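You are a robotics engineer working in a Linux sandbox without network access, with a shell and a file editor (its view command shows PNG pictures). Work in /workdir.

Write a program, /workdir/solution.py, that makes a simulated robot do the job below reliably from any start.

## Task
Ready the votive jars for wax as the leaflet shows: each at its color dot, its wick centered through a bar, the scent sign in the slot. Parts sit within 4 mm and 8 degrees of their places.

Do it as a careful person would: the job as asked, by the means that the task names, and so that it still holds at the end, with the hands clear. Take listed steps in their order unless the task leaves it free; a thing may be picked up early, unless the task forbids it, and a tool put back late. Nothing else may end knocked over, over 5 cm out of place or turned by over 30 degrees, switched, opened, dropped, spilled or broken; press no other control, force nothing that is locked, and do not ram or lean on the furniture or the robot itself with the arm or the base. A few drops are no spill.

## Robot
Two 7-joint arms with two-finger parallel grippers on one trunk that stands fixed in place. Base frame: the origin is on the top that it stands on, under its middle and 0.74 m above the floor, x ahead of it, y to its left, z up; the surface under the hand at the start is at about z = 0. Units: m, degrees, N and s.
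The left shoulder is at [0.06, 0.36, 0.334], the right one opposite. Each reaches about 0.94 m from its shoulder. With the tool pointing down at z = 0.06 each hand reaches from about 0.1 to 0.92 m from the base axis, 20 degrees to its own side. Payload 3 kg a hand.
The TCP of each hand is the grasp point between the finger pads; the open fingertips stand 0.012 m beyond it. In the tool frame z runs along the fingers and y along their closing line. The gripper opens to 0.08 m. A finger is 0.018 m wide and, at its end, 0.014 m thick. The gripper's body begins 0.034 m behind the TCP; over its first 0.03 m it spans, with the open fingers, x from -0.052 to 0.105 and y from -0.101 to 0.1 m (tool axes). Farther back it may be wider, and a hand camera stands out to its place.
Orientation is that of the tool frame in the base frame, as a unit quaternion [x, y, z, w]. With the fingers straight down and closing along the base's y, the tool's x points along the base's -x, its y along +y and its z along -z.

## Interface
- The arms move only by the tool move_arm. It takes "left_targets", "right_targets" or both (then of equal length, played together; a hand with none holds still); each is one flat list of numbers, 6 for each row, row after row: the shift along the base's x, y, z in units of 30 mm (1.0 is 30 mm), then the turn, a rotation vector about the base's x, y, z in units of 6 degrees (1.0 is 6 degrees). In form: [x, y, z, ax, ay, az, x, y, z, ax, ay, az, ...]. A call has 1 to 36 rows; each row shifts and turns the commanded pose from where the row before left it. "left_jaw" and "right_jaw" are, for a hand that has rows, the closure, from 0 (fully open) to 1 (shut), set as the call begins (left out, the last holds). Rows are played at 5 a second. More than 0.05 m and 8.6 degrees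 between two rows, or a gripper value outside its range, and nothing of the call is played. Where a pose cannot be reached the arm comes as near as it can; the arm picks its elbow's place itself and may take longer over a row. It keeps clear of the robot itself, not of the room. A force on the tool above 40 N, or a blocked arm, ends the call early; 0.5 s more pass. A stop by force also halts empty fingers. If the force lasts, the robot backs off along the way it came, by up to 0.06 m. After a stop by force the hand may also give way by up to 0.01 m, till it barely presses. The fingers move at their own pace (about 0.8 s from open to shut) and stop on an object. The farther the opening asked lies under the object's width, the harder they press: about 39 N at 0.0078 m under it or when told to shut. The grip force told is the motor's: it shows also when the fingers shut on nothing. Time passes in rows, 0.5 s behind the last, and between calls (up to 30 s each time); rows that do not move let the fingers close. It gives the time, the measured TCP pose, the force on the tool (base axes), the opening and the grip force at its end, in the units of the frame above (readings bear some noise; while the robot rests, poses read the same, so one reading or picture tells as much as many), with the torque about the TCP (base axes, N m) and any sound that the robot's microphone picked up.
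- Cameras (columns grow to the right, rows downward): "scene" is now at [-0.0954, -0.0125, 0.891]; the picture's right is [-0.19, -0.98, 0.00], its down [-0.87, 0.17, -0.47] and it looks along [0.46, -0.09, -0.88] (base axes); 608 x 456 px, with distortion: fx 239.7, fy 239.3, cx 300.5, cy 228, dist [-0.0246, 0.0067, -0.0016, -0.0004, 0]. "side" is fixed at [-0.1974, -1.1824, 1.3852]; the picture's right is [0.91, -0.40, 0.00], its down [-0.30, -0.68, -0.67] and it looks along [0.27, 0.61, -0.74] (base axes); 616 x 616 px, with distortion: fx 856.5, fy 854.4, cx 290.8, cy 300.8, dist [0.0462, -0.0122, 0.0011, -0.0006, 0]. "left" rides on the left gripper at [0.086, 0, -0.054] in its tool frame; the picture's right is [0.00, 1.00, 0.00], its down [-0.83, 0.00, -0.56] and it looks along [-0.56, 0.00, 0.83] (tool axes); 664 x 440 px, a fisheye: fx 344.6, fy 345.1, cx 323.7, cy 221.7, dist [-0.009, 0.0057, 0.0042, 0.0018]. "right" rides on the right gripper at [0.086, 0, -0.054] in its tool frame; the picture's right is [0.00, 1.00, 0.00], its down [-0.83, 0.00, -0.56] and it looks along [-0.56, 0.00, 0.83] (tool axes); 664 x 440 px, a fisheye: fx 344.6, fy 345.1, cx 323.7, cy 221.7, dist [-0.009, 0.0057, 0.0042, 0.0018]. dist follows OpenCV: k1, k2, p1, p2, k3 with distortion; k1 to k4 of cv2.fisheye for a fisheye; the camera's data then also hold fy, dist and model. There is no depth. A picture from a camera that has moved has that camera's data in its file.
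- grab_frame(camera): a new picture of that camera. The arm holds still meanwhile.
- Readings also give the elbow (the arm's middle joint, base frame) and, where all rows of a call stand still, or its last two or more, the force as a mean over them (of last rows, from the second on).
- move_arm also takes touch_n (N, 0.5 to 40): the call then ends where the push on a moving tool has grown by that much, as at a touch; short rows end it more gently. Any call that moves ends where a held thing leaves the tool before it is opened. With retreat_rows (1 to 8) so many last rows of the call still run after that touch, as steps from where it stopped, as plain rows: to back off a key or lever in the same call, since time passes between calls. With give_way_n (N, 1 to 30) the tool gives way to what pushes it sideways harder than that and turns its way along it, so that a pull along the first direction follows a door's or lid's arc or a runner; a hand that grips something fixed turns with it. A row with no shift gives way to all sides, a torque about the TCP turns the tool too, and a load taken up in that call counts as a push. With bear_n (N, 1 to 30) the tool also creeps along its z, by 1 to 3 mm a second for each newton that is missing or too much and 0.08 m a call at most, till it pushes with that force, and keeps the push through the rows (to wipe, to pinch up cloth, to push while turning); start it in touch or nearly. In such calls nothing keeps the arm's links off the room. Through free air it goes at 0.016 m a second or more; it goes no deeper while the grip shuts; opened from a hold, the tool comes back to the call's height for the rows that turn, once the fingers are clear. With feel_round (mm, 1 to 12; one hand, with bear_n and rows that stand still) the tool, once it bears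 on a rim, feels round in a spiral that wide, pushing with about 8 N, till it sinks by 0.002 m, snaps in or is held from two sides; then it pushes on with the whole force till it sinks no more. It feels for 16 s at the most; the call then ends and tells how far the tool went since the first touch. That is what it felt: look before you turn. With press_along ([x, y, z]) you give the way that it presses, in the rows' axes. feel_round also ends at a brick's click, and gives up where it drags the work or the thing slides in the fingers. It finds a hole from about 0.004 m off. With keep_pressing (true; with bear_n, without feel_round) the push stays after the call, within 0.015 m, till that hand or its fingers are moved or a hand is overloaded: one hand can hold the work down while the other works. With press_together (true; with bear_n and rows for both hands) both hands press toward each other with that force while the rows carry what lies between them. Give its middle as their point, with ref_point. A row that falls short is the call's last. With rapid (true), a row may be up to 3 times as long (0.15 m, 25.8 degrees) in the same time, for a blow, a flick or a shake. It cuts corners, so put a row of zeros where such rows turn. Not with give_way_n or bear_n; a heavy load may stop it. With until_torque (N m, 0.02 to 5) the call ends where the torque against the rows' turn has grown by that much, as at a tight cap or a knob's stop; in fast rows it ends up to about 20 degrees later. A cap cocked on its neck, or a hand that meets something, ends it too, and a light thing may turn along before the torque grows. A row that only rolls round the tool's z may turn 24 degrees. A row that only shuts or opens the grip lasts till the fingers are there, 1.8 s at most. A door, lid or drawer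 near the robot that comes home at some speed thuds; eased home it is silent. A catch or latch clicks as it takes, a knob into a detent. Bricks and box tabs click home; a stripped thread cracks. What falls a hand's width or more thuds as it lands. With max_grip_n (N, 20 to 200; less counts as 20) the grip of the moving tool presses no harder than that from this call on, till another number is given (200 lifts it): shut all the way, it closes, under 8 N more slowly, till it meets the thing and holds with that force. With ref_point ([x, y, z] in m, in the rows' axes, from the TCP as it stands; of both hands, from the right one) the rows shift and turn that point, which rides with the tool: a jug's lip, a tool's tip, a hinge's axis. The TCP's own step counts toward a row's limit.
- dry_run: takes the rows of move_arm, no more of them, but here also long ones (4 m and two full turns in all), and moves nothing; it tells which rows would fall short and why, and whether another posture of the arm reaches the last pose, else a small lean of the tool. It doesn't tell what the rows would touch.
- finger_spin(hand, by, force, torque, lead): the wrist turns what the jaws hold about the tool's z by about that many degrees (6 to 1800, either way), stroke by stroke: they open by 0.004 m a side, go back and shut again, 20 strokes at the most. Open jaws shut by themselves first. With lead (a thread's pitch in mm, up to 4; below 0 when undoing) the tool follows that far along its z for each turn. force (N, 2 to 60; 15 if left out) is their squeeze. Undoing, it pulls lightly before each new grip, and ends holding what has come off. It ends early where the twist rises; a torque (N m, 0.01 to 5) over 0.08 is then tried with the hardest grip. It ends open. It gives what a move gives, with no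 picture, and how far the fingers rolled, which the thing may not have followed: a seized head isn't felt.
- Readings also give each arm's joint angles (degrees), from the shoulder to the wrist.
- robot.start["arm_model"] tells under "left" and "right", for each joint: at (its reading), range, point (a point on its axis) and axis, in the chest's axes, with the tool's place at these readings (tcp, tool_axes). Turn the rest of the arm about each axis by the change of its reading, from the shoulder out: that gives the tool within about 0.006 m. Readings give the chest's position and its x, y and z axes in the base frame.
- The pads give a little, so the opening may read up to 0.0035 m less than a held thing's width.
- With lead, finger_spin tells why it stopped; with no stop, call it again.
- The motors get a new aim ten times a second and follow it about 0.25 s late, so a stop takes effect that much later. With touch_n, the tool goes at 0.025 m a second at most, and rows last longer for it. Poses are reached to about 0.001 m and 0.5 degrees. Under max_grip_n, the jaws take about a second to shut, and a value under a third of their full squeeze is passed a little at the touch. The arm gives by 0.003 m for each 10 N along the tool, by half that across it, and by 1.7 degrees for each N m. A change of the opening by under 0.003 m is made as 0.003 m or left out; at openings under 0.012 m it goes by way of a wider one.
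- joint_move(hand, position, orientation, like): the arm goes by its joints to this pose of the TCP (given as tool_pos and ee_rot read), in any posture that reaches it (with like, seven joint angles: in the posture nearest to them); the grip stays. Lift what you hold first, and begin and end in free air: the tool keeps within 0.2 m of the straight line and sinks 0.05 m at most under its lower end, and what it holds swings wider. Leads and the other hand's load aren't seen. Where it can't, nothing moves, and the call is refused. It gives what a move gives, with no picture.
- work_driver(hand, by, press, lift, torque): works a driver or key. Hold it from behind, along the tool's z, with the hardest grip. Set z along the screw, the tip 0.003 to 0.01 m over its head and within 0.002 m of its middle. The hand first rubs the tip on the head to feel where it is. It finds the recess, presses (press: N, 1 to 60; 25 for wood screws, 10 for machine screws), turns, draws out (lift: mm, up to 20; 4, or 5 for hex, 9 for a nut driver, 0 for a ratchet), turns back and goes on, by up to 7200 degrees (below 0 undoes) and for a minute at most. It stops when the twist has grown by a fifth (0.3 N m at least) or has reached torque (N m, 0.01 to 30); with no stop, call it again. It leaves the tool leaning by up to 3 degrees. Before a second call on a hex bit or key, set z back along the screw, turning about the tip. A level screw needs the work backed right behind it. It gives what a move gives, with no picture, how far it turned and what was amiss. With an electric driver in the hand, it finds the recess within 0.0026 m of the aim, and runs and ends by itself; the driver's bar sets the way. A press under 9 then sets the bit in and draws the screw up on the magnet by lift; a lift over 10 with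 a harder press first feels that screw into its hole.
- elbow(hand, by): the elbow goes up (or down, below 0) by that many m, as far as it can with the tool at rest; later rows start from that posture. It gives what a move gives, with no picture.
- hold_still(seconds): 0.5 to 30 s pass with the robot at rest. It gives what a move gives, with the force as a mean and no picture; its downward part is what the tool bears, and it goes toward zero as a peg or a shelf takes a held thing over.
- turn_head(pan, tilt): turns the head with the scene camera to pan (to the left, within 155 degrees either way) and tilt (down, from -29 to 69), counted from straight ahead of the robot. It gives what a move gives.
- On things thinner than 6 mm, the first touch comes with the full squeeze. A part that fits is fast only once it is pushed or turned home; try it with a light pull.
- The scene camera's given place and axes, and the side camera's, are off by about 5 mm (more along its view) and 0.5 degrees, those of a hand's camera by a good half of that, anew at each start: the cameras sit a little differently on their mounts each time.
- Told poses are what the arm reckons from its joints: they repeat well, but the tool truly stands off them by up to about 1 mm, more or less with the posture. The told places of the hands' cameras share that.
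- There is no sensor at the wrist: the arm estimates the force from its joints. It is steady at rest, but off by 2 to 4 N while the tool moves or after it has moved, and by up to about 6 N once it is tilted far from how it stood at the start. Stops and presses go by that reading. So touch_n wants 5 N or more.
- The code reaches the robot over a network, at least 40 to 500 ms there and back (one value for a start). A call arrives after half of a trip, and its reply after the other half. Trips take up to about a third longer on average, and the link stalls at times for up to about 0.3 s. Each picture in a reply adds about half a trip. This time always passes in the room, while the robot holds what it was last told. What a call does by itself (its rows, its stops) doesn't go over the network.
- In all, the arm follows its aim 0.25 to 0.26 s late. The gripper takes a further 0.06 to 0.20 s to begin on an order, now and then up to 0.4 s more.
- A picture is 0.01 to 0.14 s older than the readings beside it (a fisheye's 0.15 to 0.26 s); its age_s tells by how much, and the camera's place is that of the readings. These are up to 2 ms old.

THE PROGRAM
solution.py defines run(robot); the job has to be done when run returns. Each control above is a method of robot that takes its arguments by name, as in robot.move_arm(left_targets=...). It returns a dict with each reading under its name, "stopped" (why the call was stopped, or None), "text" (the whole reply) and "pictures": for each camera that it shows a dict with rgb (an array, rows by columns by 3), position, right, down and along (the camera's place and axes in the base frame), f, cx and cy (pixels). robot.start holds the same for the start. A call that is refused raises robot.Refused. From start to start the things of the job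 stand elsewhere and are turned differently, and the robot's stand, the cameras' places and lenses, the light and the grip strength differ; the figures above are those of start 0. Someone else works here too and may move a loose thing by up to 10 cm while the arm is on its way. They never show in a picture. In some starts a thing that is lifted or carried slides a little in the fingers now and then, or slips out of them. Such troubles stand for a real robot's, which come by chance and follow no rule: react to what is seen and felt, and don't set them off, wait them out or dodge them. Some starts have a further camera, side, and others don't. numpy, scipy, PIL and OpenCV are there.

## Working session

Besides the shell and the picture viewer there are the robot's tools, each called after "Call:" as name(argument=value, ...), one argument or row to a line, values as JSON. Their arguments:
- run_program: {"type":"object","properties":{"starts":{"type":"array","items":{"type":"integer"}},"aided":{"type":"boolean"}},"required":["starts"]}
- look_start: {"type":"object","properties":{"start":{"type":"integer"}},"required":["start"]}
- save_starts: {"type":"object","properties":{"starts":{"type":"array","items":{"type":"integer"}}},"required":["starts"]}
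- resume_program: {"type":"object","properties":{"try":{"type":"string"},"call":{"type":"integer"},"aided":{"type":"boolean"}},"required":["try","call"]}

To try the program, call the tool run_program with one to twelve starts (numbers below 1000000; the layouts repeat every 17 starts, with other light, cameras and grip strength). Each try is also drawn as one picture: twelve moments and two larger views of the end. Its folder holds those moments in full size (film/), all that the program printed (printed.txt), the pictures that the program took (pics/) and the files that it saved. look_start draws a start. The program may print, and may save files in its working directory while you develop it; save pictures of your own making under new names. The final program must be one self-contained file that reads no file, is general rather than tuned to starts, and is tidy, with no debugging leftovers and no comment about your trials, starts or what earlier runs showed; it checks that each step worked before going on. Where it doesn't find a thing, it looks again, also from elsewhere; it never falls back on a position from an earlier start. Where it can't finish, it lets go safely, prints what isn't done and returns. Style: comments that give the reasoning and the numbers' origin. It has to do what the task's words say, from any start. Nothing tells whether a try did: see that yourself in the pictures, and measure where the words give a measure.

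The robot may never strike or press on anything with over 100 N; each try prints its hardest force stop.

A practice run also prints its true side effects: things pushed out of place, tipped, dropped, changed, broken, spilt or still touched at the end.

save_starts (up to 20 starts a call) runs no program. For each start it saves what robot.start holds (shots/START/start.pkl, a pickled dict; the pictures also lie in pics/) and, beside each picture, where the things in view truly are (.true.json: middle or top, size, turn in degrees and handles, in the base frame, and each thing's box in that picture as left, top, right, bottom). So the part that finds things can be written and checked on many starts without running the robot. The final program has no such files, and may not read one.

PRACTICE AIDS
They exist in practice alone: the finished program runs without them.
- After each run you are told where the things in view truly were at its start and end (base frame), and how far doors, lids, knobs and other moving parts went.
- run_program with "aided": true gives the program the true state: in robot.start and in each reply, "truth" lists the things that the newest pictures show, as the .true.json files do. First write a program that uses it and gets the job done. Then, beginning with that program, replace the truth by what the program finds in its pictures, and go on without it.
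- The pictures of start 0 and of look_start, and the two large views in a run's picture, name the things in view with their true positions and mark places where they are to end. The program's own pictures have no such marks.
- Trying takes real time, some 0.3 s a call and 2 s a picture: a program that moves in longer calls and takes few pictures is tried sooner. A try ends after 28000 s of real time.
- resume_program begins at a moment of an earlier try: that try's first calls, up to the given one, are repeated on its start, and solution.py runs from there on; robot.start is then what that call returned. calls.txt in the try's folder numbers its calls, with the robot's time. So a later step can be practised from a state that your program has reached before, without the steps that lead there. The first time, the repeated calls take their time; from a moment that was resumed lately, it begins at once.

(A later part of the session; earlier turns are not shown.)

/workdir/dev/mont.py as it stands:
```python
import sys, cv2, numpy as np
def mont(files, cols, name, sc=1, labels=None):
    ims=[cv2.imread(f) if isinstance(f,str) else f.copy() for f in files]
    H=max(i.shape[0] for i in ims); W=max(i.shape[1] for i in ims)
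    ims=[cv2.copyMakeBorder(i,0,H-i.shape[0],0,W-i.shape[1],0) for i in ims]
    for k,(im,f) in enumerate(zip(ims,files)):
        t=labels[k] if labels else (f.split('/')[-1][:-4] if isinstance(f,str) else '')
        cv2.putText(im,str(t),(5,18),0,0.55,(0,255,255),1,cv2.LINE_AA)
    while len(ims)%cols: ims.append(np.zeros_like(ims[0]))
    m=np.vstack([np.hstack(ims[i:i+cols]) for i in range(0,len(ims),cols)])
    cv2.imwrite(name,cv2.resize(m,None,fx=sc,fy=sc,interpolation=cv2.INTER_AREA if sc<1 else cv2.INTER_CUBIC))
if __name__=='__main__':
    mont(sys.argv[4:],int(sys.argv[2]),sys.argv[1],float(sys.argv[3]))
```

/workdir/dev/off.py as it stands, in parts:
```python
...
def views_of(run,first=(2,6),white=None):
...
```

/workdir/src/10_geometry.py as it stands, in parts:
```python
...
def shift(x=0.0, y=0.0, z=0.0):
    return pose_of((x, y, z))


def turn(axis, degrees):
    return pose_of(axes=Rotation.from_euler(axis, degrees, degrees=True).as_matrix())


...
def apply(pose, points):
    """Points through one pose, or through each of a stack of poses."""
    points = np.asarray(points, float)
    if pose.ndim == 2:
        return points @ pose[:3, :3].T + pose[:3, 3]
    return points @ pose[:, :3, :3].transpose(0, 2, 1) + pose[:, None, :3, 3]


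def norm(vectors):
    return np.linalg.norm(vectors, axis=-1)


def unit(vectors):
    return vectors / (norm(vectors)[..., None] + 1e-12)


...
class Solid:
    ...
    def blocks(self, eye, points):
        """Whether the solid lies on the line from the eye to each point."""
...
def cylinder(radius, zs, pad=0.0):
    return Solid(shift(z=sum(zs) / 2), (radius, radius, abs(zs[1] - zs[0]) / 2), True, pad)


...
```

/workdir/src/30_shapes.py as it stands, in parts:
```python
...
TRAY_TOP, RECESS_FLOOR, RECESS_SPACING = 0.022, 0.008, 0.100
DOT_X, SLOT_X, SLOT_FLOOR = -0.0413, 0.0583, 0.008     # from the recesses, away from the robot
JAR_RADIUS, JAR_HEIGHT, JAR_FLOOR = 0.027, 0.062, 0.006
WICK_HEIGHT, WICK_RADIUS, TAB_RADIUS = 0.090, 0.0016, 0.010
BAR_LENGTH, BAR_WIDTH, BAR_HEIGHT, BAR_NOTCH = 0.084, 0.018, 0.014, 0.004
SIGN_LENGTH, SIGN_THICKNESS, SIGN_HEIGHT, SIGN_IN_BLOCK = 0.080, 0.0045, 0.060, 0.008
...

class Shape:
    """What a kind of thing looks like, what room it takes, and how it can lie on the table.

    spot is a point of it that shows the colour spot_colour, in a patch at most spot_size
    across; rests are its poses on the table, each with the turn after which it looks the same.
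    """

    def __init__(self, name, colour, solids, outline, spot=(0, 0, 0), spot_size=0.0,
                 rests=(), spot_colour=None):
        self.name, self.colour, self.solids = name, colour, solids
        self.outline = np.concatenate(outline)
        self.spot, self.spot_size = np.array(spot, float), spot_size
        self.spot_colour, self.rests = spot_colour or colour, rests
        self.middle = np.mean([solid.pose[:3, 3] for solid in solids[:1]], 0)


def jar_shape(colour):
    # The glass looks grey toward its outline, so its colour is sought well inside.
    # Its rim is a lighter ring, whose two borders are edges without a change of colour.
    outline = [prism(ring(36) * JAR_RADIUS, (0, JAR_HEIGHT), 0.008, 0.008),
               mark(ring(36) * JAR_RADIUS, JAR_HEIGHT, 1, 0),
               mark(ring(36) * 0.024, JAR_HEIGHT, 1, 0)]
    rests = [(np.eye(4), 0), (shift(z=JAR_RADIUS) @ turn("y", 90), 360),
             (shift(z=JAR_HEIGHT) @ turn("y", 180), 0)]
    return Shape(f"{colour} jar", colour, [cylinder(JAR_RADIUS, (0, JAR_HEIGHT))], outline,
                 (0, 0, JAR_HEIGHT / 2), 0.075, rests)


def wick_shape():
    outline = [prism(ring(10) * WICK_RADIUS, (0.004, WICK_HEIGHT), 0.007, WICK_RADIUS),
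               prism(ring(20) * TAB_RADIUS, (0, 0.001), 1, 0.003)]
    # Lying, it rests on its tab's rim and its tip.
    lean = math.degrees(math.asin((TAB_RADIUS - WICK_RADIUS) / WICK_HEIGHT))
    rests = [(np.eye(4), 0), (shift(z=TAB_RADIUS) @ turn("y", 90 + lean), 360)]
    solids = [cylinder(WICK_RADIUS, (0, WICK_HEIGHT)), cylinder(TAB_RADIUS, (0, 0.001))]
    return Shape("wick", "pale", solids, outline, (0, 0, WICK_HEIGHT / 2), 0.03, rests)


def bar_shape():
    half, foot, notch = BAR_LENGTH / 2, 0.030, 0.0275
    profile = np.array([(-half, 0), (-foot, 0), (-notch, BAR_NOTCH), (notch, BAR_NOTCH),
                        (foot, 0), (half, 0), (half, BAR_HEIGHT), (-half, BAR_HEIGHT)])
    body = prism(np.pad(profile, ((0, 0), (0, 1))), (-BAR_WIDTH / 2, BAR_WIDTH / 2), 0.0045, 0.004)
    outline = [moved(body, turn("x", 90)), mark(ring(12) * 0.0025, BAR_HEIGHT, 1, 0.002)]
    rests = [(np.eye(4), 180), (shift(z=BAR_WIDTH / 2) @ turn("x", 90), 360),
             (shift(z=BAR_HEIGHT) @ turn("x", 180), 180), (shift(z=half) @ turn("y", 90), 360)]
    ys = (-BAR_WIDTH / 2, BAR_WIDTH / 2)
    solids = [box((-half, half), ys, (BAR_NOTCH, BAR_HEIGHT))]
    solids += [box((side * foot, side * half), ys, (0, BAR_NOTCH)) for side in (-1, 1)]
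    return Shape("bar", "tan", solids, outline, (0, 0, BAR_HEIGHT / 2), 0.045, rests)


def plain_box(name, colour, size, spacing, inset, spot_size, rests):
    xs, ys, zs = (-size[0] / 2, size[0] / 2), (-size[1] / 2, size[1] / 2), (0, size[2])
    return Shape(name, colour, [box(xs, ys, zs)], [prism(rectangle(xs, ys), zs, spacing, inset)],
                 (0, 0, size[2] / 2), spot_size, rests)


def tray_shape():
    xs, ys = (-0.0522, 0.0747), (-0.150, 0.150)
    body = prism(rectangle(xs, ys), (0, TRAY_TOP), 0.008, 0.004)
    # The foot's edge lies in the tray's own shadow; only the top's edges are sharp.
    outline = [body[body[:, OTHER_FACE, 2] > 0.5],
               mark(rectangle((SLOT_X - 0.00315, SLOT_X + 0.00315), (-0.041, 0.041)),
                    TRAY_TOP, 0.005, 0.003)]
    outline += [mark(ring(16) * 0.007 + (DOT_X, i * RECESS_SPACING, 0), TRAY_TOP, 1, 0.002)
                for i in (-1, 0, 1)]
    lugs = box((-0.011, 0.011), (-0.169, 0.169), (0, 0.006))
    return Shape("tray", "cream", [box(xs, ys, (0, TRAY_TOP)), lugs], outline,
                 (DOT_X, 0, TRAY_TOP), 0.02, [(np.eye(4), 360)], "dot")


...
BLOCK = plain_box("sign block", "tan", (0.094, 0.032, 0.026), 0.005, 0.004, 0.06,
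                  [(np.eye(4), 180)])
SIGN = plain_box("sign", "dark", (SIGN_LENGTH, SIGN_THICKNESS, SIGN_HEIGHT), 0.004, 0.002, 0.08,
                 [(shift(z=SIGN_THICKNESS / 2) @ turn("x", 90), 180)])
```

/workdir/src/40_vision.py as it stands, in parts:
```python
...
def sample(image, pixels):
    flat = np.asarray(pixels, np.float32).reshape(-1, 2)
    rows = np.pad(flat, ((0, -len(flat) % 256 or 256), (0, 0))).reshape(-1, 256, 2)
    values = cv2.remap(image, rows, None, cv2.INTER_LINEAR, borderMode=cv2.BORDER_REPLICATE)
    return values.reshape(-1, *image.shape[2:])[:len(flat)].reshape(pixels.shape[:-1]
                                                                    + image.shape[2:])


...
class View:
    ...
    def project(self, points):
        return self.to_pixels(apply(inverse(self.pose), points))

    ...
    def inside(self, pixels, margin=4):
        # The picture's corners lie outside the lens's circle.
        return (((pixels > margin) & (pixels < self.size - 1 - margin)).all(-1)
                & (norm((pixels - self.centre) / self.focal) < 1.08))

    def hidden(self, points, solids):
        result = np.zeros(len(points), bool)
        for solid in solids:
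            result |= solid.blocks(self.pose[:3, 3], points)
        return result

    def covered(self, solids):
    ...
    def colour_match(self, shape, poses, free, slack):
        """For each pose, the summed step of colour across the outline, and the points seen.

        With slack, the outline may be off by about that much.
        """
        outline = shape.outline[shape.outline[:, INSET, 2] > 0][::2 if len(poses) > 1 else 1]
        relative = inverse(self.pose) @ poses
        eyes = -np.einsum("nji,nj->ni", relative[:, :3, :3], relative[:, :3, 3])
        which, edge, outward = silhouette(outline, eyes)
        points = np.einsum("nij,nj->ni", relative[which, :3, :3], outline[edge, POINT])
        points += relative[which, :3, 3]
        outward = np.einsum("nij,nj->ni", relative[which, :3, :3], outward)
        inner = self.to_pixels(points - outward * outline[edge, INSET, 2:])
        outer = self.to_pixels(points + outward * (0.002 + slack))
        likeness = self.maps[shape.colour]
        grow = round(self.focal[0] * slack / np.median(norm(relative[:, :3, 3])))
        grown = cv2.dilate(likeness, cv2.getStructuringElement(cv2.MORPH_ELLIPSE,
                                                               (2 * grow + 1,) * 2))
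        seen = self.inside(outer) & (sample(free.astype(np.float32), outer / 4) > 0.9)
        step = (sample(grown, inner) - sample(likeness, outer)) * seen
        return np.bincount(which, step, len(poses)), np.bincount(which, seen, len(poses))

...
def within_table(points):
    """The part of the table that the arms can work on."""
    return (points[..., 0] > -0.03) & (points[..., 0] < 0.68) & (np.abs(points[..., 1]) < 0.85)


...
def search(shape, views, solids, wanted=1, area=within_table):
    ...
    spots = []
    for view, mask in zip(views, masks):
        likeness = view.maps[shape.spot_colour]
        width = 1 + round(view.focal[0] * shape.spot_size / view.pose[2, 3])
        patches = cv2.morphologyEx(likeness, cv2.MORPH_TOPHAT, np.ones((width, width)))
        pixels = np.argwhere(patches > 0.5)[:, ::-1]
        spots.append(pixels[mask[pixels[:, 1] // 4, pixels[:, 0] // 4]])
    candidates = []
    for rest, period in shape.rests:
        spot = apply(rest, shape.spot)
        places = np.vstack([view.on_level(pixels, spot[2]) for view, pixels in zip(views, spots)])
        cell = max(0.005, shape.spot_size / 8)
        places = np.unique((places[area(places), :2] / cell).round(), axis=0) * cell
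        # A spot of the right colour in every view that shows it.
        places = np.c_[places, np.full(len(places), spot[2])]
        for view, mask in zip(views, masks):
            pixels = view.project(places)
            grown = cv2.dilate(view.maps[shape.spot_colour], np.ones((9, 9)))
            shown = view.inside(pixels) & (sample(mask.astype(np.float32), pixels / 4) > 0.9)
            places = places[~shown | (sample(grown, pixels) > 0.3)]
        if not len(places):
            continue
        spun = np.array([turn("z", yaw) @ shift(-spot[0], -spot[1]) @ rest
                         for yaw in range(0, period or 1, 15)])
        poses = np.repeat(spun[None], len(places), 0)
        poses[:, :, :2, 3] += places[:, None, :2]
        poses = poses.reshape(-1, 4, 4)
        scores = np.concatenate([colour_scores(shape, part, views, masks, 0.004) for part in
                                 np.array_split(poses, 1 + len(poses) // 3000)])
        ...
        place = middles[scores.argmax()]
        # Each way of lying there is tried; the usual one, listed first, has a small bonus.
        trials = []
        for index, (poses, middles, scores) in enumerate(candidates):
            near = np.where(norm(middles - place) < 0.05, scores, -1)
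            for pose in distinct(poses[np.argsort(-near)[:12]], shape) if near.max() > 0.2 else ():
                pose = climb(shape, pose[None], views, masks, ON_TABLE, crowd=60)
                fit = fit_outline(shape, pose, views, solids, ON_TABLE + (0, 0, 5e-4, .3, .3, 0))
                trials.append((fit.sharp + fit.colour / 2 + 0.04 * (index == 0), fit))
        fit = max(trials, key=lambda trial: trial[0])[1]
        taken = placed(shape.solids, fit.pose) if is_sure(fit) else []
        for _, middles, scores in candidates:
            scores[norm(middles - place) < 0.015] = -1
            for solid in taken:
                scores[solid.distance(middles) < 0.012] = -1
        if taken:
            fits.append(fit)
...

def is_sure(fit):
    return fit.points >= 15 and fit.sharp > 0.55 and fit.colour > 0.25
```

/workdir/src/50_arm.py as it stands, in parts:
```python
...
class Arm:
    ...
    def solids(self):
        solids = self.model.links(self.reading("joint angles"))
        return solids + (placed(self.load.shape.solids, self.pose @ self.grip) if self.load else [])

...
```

View /workdir/v/m.png

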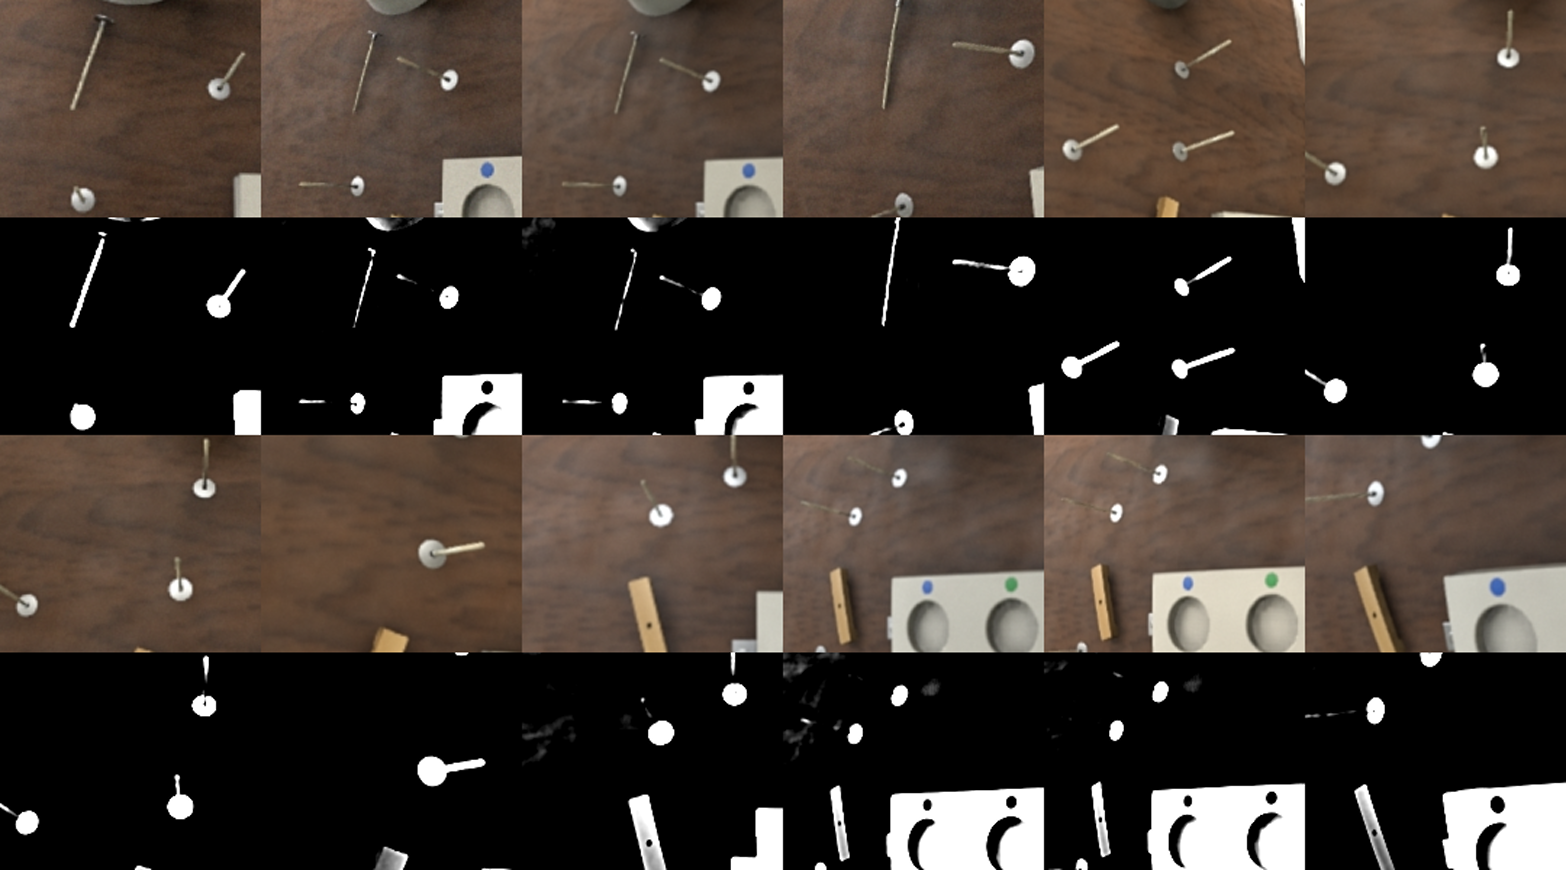

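```bash
cd /workdir; python3 - <<'E'
p='/workdir/src/30_shapes.py'; s=open(p).read()
a=s.index('class Shape:'); b=s.index('def jar_shape')
s=s[:a]+'''# A way of lying on the table: the pose, the turn after which it looks the same (0: any),
# and a point of the thing that then shows its colour well.
Rest = collections.namedtuple("Rest", "pose period spot", defaults=[None])


class Shape:
    """What room a kind of thing takes, what it looks like, and how it can lie on the table.

    It is sought at patches of spot_colour that are at most spot_size across.
    """

    def __init__(self, name, colour, solids, outline, rests=(), spot_size=0.0, spot_colour=None):
        self.name, self.colour, self.solids = name, colour, solids
        self.outline = np.concatenate(outline)
        self.middle = solids[0].pose[:3, 3]
        self.rests = [Rest(pose, period, apply(pose, self.middle if spot is None else spot))
                      for pose, period, spot in rests]
        self.spot_size, self.spot_colour = spot_size, spot_colour or colour


'''+s[b:]
s=s.replace('''    rests = [(np.eye(4), 0), (shift(z=JAR_RADIUS) @ turn("y", 90), 360),
             (shift(z=JAR_HEIGHT) @ turn("y", 180), 0)]
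    return Shape(f"{colour} jar", colour, [cylinder(JAR_RADIUS, (0, JAR_HEIGHT))], outline,
                 (0, 0, JAR_HEIGHT / 2), 0.075, rests)''','''    rests = [Rest(np.eye(4), 0), Rest(shift(z=JAR_RADIUS) @ turn("y", 90), 360),
             Rest(shift(z=JAR_HEIGHT) @ turn("y", 180), 0)]
    return Shape(f"{colour} jar", colour, [cylinder(JAR_RADIUS, (0, JAR_HEIGHT))], outline,
                 rests, 0.075)''')
s=s.replace('''    rests = [(np.eye(4), 0), (shift(z=TAB_RADIUS) @ turn("y", 90 + lean), 360)]''','''    rests = [Rest(np.eye(4), 0, (0, 0, 0)), Rest(shift(z=TAB_RADIUS) @ turn("y", 90 + lean), 360)]''')
s=s.replace('outline, (0, 0, WICK_HEIGHT / 2), 0.03, rests)','outline, rests, 0.03)')
s=s.replace('''    rests = [(np.eye(4), 180), (shift(z=BAR_WIDTH / 2) @ turn("x", 90), 360),
             (shift(z=BAR_HEIGHT) @ turn("x", 180), 180), (shift(z=half) @ turn("y", 90), 360)]''','''    rests = [Rest(np.eye(4), 180), Rest(shift(z=BAR_WIDTH / 2) @ turn("x", 90), 360),
             Rest(shift(z=BAR_HEIGHT) @ turn("x", 180), 180),
             Rest(shift(z=half) @ turn("y", 90), 360)]''')
s=s.replace('outline, (0, 0, BAR_HEIGHT / 2), 0.045, rests)','outline, rests, 0.045)')
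s=s.replace('(0, 0, size[2] / 2), spot_size, rests)','rests, spot_size)')
s=s.replace('(DOT_X, 0, TRAY_TOP), 0.02, [(np.eye(4), 360)], "dot")','[Rest(np.eye(4), 360, (DOT_X, 0, TRAY_TOP))], 0.02, "dot")')
s=s.replace('[(np.eye(4), 180)])','[Rest(np.eye(4), 180)])').replace('[(shift(z=SIGN_THICKNESS / 2) @ turn("x", 90), 180)]','[Rest(shift(z=SIGN_THICKNESS / 2) @ turn("x", 90), 180)]')
open(p,'w').write(s)
p='/workdir/src/40_vision.py'; s=open(p).read()
s=s.replace('''    for rest, period in shape.rests:
        spot = apply(rest, shape.spot)
''','''    for rest, period, spot in shape.rests:
''')
s=s.replace('''        # A spot of the right colour in every view that shows it.
        places = np.c_[places, np.full(len(places), spot[2])]
        for view, mask in zip(views, masks):
            pixels = view.project(places)
            grown = cv2.dilate(view.maps[shape.spot_colour], np.ones((9, 9)))
            shown = view.inside(pixels) & (sample(mask.astype(np.float32), pixels / 4) > 0.9)
            places = places[~shown | (sample(grown, pixels) > 0.3)]
''','''        # Most of the views that show a place have to show the colour there.
        places, votes = np.c_[places, np.full(len(places), spot[2])], 0
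        for view, mask in zip(views, masks):
            pixels = view.project(places)
            votes += view.shows(pixels, mask) * (sample(view.grown(shape.spot_colour, 4), pixels) - 0.55)
        places = places[votes > 0]
''')
s=s.replace('''        likeness = self.maps[shape.colour]
        grow = round(self.focal[0] * slack / np.median(norm(relative[:, :3, 3])))
        grown = cv2.dilate(likeness, cv2.getStructuringElement(cv2.MORPH_ELLIPSE,
                                                               (2 * grow + 1,) * 2))
        seen = self.inside(outer) & (sample(free.astype(np.float32), outer / 4) > 0.9)
        step = (sample(grown, inner) - sample(likeness, outer)) * seen
''','''        grow = round(self.focal[0] * slack / np.median(norm(relative[:, :3, 3])))
        seen = self.shows(outer, free)
        step = (sample(self.grown(shape.colour, grow), inner)
                - sample(self.maps[shape.colour], outer)) * seen
''')
s=s.replace('''    def hidden(self''','''    def shows(self, pixels, free):
        return self.inside(pixels) & (sample(free.astype(np.float32), pixels / 4) > 0.9)

    def grown(self, colour, radius):
        if (colour, radius) not in self.maps:
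            disc = cv2.getStructuringElement(cv2.MORPH_ELLIPSE, (2 * radius + 1,) * 2)
            self.maps[colour, radius] = cv2.dilate(self.maps[colour], disc)
        return self.maps[colour, radius]

    def hidden(self''')
s=s.replace('''        result = np.zeros(len(points), bool)
        for solid in solids:
            result |= solid.blocks(self.pose[:3, 3], points)
        return result
''','''        eye, result = self.pose[:3, 3], np.zeros(len(points), bool)
        centres = np.reshape([solid.pose[:3, 3] for solid in solids], (-1, 3)) - eye
        aside = norm(centres) ** 2 - (unit(points - eye) @ centres.T).max(0, initial=0) ** 2
        for solid, square in zip(solids, aside):
            if square < (solid.radius + abs(solid.pad)) ** 2:
                result |= solid.blocks(eye, points)
        return result
''')
s=s.replace("trials.append((fit.sharp + fit.colour / 2 + 0.04 * (index == 0), fit))","trials.append((evidence(fit) * (1.1 if index == 0 else 1), fit))")
s=s.replace('''def is_sure(fit):
    return fit.points >= 15 and fit.sharp > 0.55 and fit.colour > 0.25
''','''def evidence(fit):
    """Grows with the length of outline explained; an outline laid at random gets about 0."""
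    return fit.points * (fit.sharp + fit.colour / 2 - 0.5)


def is_sure(fit):
    return fit.points >= 15 and fit.sharp > 0.5 and fit.colour > 0.25
''')
s=s.replace("(points[..., 0] < 0.68)","(points[..., 0] < 0.61)")
open(p,'w').write(s)
E
cd dev; (python3 s1.py 007_start0 008_start1 008_start5 008_start7 008_start9 > /tmp/a.txt &  python3 s1.py 008_start10 008_start11 008_start12 008_start13 008_start14 > /tmp/b.txt; wait); cat /tmp/a.txt /tmp/b.txt | grep -v -E "^   (left|right)" | sed 's/  */ /g'
```

```text
007_start0 tray [ 0.348 -0.12 0.002] 0.2 [ 0.985 0.951 194. ] 0.2
 leaflet [5.268 3.049 0.819] -0.1 [ 0.974 0.826 116. ] 0.4
 amber jar 0.5 [ 2.7 -0.8 0.5] y-60 t0/0 s0.77 c0.73
 green jar 0.6 [ 3.2 -0.1 0.1] y89 t0/0 s0.80 c0.81
 blue jar 0.5 [ 3.3 -1.8 0.3] y49 t180/0 s0.80 c0.69
 sign block 0.6 [ 3.5 -2.8 0. ] y2 t0/0 s0.68 c0.47
 bar 5.3 [ 2.5 -3.1 0.2] y-1 t0/0 s0.79 c0.61 | [ 2.5 -0.4 1. ] y0 t0/0 s0.77 c0.58 | [ 3.1 -1.8 0.4] y-0 t0/0 s0.76 c0.64
 wick 2.0 [ 0.6 -1.7 0.5] y-88 t95/96 s0.84 c0.44 | [ 1.3 -1.2 0.4] y-49 t0/0 s0.80 c0.39 | [ 2.4 -2.2 0.2] y88 t0/0 s0.82 c0.48
008_start1 tray [ 0.35 -0.219 -0. ] 0.2 [ 0.983 0.96 178. ] 0.2
 leaflet [ 2.632 -3.745 0.939] 0.1 [ 1. 0.905 89. ] 0.4
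 amber jar 0.5 [-0.2 1.7 0.3] y5 t0/0 s0.61 c0.75
 green jar 0.5 [1.4 0.6 1.1] y-24 t0/0 s0.74 c0.80
 blue jar 0.6 [1. 2.7 0.2] y-66 t0/0 s0.62 c0.78
 sign block 0.6 [ 1.4 1.3 -0.2] y-0 t0/0 s0.83 c0.65
 bar 3.1 [1.2 1.3 0.1] y-0 t0/0 s0.79 c0.53 | [ 0.4 0.7 -0.5] y0 t0/0 s0.85 c0.58 | [ 0.7 1.2 -0.1] y1 t0/0 s0.94 c0.46
 wick 1.4 [ 0.5 1.8 -0.1] y84 t0/0 s0.95 c0.63 | [-107.9 673.9 -0.1] y-77 t0/0 s0.52 c0.39 | [ 1.4 1. -0.1] y84 t0/0 s0.84 c0.38
008_start5 tray [ 0.344 -0.019 -0.002] -0.3 [ 0.881 0.959 194. ] 0.2
 leaflet [-1.976 0.9 -0.189] 0.8 [ 0.614 0.836 132. ] 0.4
 amber jar 0.5 [-2.6 2. -0.2] y90 t0/0 s0.65 c0.73
 green jar 0.5 [-1.8 0.3 0.1] y-32 t0/0 s0.73 c0.79
 blue jar 0.5 [-3.5 -0.7 -0.2] y-50 t0/0 s0.75 c0.78
 sign block 0.8 [-0.3 -0.5 0. ] y1 t0/0 s0.74 c0.56
 bar 6.2 [-0. -0.4 -0. ] y-1 t0/0 s0.85 c0.56 | [-0.6 -0.3 -0. ] y0 t0/0 s0.89 c0.62 | [-0.1 -0.3 -0. ] y-0 t0/0 s0.63 c0.60
 wick 3.4 [-1.4 -0.2 -0.4] y67 t0/0 s0.87 c0.60 | [-1.4 0. -0.1] y-56 t0/0 s0.88 c0.66 | [-0.8 -0.6 -0.5] y72 t0/0 s0.75 c0.54
008_start7 tray [ 0.355 0.077 -0.001] -0.4 [ 1. 0.973 194. ] 0.2
 leaflet [ 1.302 3.707 -0.144] -0.3 [ 1. 0.931 113. ] 0.4
 amber jar 0.6 [-0.5 0.9 -0.4] y71 t0/0 s0.85 c0.71
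 green jar 0.5 [ 0.4 0.8 -0.2] y90 t0/0 s0.94 c0.96
 blue jar 0.5 [-0.2 1.1 -0.3] y78 t0/0 s0.78 c0.81
 sign block 0.9 [-0.2 -1.7 0.1] y0 t0/0 s0.92 c0.64
 bar 8.8 [ 0.1 -2. -0.3] y-0 t0/0 s0.83 c0.75 | [-0.5 -2.4 0. ] y0 t0/0 s0.71 c0.76 | [ 0.9 -1.4 -0.7] y-0 t0/0 s0.99 c0.56
 wick 4.0 [-0.8 -1. -0.8] y-84 t0/0 s0.84 c0.61 | [-0.6 -1.4 -0.7] y89 t0/0 s0.91 c0.55 | [ 0.1 -2.4 -0.3] y90 t0/0 s0.95 c0.53
008_start9 tray [ 0.347 -0.022 0.001] 0.1 [ 1. 0.976 194. ] 0.2
 leaflet [ 3.054 -2.763 1.435] -0.4 [ 0.87 0.82 115. ] 0.4
 amber jar 0.5 [-0.6 0.4 0. ] y-72 t0/0 s0.66 c0.80
 green jar 0.5 [ 2.4 1.6 -0.9] y47 t0/0 s0.69 c0.71
 blue jar 0.5 [ 0.9 -0.6 0.2] y28 t0/0 s0.86 c0.84
 sign block 0.8 [ 0.8 -0.7 0.3] y-0 t0/0 s0.68 c0.56
 bar 6.1 [ 1.3 -1. 0. ] y-0 t0/0 s0.86 c0.64 | [ 0.8 -0.6 -0.1] y-0 t0/0 s0.81 c0.70 | [ 1.3 -0.3 0.4] y-0 t0/0 s0.59 c0.51
 wick 2.9 [ 0.3 -0.3 0. ] y66 t0/0 s0.75 c0.60 | [ 0. -0.8 -0.1] y-69 t0/0 s0.75 c0.58 | [ 0.5 -1.4 -0.2] y-62 t0/0 s0.81 c0.51
008_start10 tray [ 0.348 0.178 -0.001] 0.2 [ 0.994 0.97 178. ] 0.2
 leaflet [-0.855 -3.487 -0.205] -0.0 [ 0.93 0.798 129. ] 0.4
 amber jar 0.6 [-0.5 -0.5 0.5] y-33 t0/0 s0.92 c0.81
 green jar 0.6 [-0.8 -0.5 0.2] y20 t0/0 s0.92 c0.89
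 blue jar 0.6 [-1. -0.3 0.5] y77 t0/0 s0.91 c0.86
 sign block 1.0 [-1.7 1.3 0.3] y-0 t0/0 s0.74 c0.60
 bar 6.3 [-1.1 -0.4 -1. ] y-0 t0/11 s0.78 c0.56 | [-1.9 1.5 0.4] y-0 t0/0 s0.60 c0.61 | [-1. 1.2 0.2] y-0 t0/0 s0.80 c0.64
 wick 3.0 [-1.4 1.1 -0.2] y51 t0/0 s0.88 c0.61 | [-1.1 0.6 -0.4] y60 t0/0 s0.84 c0.62 | [ 64.8 85.8 -39.1] y36 t95/0 s0.60 c0.31
008_start11 tray [ 0.298 -0.07 0.001] -0.1 [ 1. 0.978 194. ] 0.2
 leaflet [2.605 0.852 0.214] 0.1 [ 0.974 0.857 156. ] 0.4
 amber jar 0.5 [ 2. -0.6 0.9] y-68 t0/0 s0.85 c0.75
 green jar 0.6 [ 2.1 -2. 0.5] y-79 t0/0 s0.93 c0.79
 blue jar 0.5 [ 2.3 -1. 0.3] y66 t0/0 s0.82 c0.80
 sign block 0.7 [ 1.7 -0.2 0.3] y0 t0/0 s0.89 c0.64
 bar 6.2 [1.4 0.2 0.4] y-1 t0/0 s0.68 c0.54 | [ 2.8 -0.8 1. ] y-0 t0/0 s0.76 c0.64 | [425.4 702.7 2.1] y45 t90/0 s0.67 c0.44
 wick 1.8 [ 1.4 -0.4 0.1] y60 t0/0 s0.89 c0.69 | [1.6 0.2 0.4] y-69 t0/0 s0.92 c0.43 | [ 2. -0.5 0.4] y-78 t0/0 s0.92 c0.54
008_start12 tray [0.347 0.28 0. ] -0.3 [ 1. 0.98 178. ] 0.2
 leaflet [2.128 2.046 1.184] 0.0 [ 0.846 0.837 123. ] 0.4
 amber jar 0.6 [1.5 0.2 0.8] y10 t0/0 s0.86 c0.86
 green jar 0.6 [1.8 0.5 0.1] y-63 t0/0 s0.89 c0.96
 blue jar 0.7 [2.3 0.2 0.6] y-26 t0/0 s0.84 c0.89
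 sign block 1.6 [0.9 1.8 0. ] y0 t0/0 s0.80 c0.67
 bar 14.1 [ 1.8 0.3 -0.5] y0 t0/0 s0.87 c0.62 | [ 0.9 0.7 -0.9] y1 t0/0 s0.88 c0.64 | [ 0.9 1.5 -0.7] y-0 t0/0 s0.73 c0.59
 wick 2.6 [ 0.1 -0.7 -0.4] y-88 t0/0 s0.80 c0.61 | [ 0.6 -0.1 -0.5] y76 t0/0 s0.81 c0.59 | [ 1. -0.7 -0.2] y-62 t0/0 s0.79 c0.61
008_start13 tray [0.346 0.03 0.001] 0.0 [ 0.675 0.824 194. ] 0.2
 leaflet [0.427 0.311 1.281] 0.5 [ 0.736 0.668 129. ] 0.4
 amber jar 0.5 [-0.2 2.2 0.5] y73 t0/0 s0.70 c0.75
 green jar 0.5 [1.6 2.4 0.2] y6 t0/0 s0.70 c0.83
 blue jar 0.7 [ 2.4 -1.2 1.2] y6 t0/0 s0.81 c0.91
 sign block 0.7 [1.3 1.6 0.4] y0 t0/0 s0.64 c0.54
 bar 4.4 [0.1 1.5 0.5] y0 t0/0 s0.79 c0.52 | [0.5 1.5 0.7] y-0 t0/0 s0.57 c0.50 | [1.7 1.3 0.5] y-0 t0/0 s0.76 c0.53
 wick 3.5 [ 2.8 -1.2 0. ] y84 t0/0 s0.69 c0.55 | [ 0.6 1.3 -0.1] y-67 t0/0 s0.73 c0.51 | [0.8 1.3 0.1] y74 t0/0 s0.78 c0.43
008_start14 tray [ 0.301 -0.023 -0. ] -0.2 [ 0.995 0.957 194. ] 0.2
 leaflet [1.922 3.437 0.32 ] -0.2 [ 0.861 0.883 122. ] 0.4
 amber jar 0.6 [-0.7 2. -0.4] y17 t0/0 s0.67 c0.71
 green jar 0.6 [0.7 0.2 0.5] y-7 t0/0 s0.88 c0.78
 blue jar 0.5 [ 0.7 0.4 -0.4] y-19 t0/0 s0.81 c0.79
 sign block 1.0 [-0.2 -0.5 0. ] y0 t0/0 s0.92 c0.54
 bar 9.9 [-1. 0.8 -0.3] y-1 t0/0 s0.98 c0.59 | [-0.5 0.8 -0.1] y0 t0/0 s0.79 c0.68 | [289.3 710.5 0. ] y-72 t0/0 s0.70 c0.54
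 wick 3.1 MISSING [-0.5 0.9 -0.2] y82 t0/0 s0.93 c0.52 | [ 0.1 0.9 -0.5] y-88 t0/0 s0.93 c0.52
```

```bash
cd /workdir/dev; python3 - <<'E'
from off import *
for run in ('007_start0','008_start10','008_start13','008_start9','008_start14'):
    vs,c=views_of(run)
    for v in vs:
        for t in v.r['truth']:
            if t['name'] in('scent oil tin','soy wax box','scent sign') :
                P=np.array(t['centre'])+(dict(scent=(-.035,0,-.01),soy=(-.05,0,-.045))[t['name'].split()[0]] if 'sign' not in t['name'] else (0,0.028,0.012))
                u=v.project(P[None])
                if v.shows(u,v.free)[0] and v.pose[0,3]<P[0]-.12:
                    c=sample(v.image,u)[0]; s=c.sum()+.05; print(t['name'][-4:],np.round([(c[0]-c[1])/s,(c[1]-c[2])/s,s/3],2),end=' ')
    print()
print([t for v in vs for t in v.r['truth'] if 'soy' in t['name'] or 'tin' in t['name']][:2])
E
```

```text
sign [-0.01 -0.02  0.23] sign [-0.01 -0.03  0.27] sign [-0.   -0.02  0.25] sign [-0.01 -0.02  0.23] sign [-0.01 -0.02  0.25] 
sign [0.07 0.08 0.67] sign [0.03 0.03 0.56] sign [0.06 0.06 0.49] sign [ 0.   -0.01  0.32] 
sign [-0.   -0.01  0.35] sign [ 0.   -0.01  0.24] sign [-0.02 -0.03  0.29] 
sign [0.09 0.07 0.22] sign [0.08 0.05 0.22] sign [0.1  0.11 0.13] sign [0.06 0.1  0.28] sign [0.1  0.1  0.13] sign [0.1  0.06 0.32] 
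sign [-0.01 -0.03  0.29] sign [-0.02 -0.03  0.3 ] sign [0.01 0.03 0.23] sign [-0.02 -0.02  0.24] sign [0.08 0.09 0.23] sign [0.09 0.07 0.19] sign [0.08 0.04 0.31] 
[{'name': 'scent oil tin', 'centre': [0.649, -0.52, 0.055], 'size': [0.07, 0.07, 0.11], 'yaw': 0.0, 'tilt': 0, 'foot_top_z': [0.0, 0.11]}, {'name': 'soy wax box', 'centre': [0.639, 0.48, 0.07], 'size': [0.16, 0.1, 0.14], 'yaw': -84.0, 'tilt': 0, 'foot_top_z': [0.0, 0.14]}]
```

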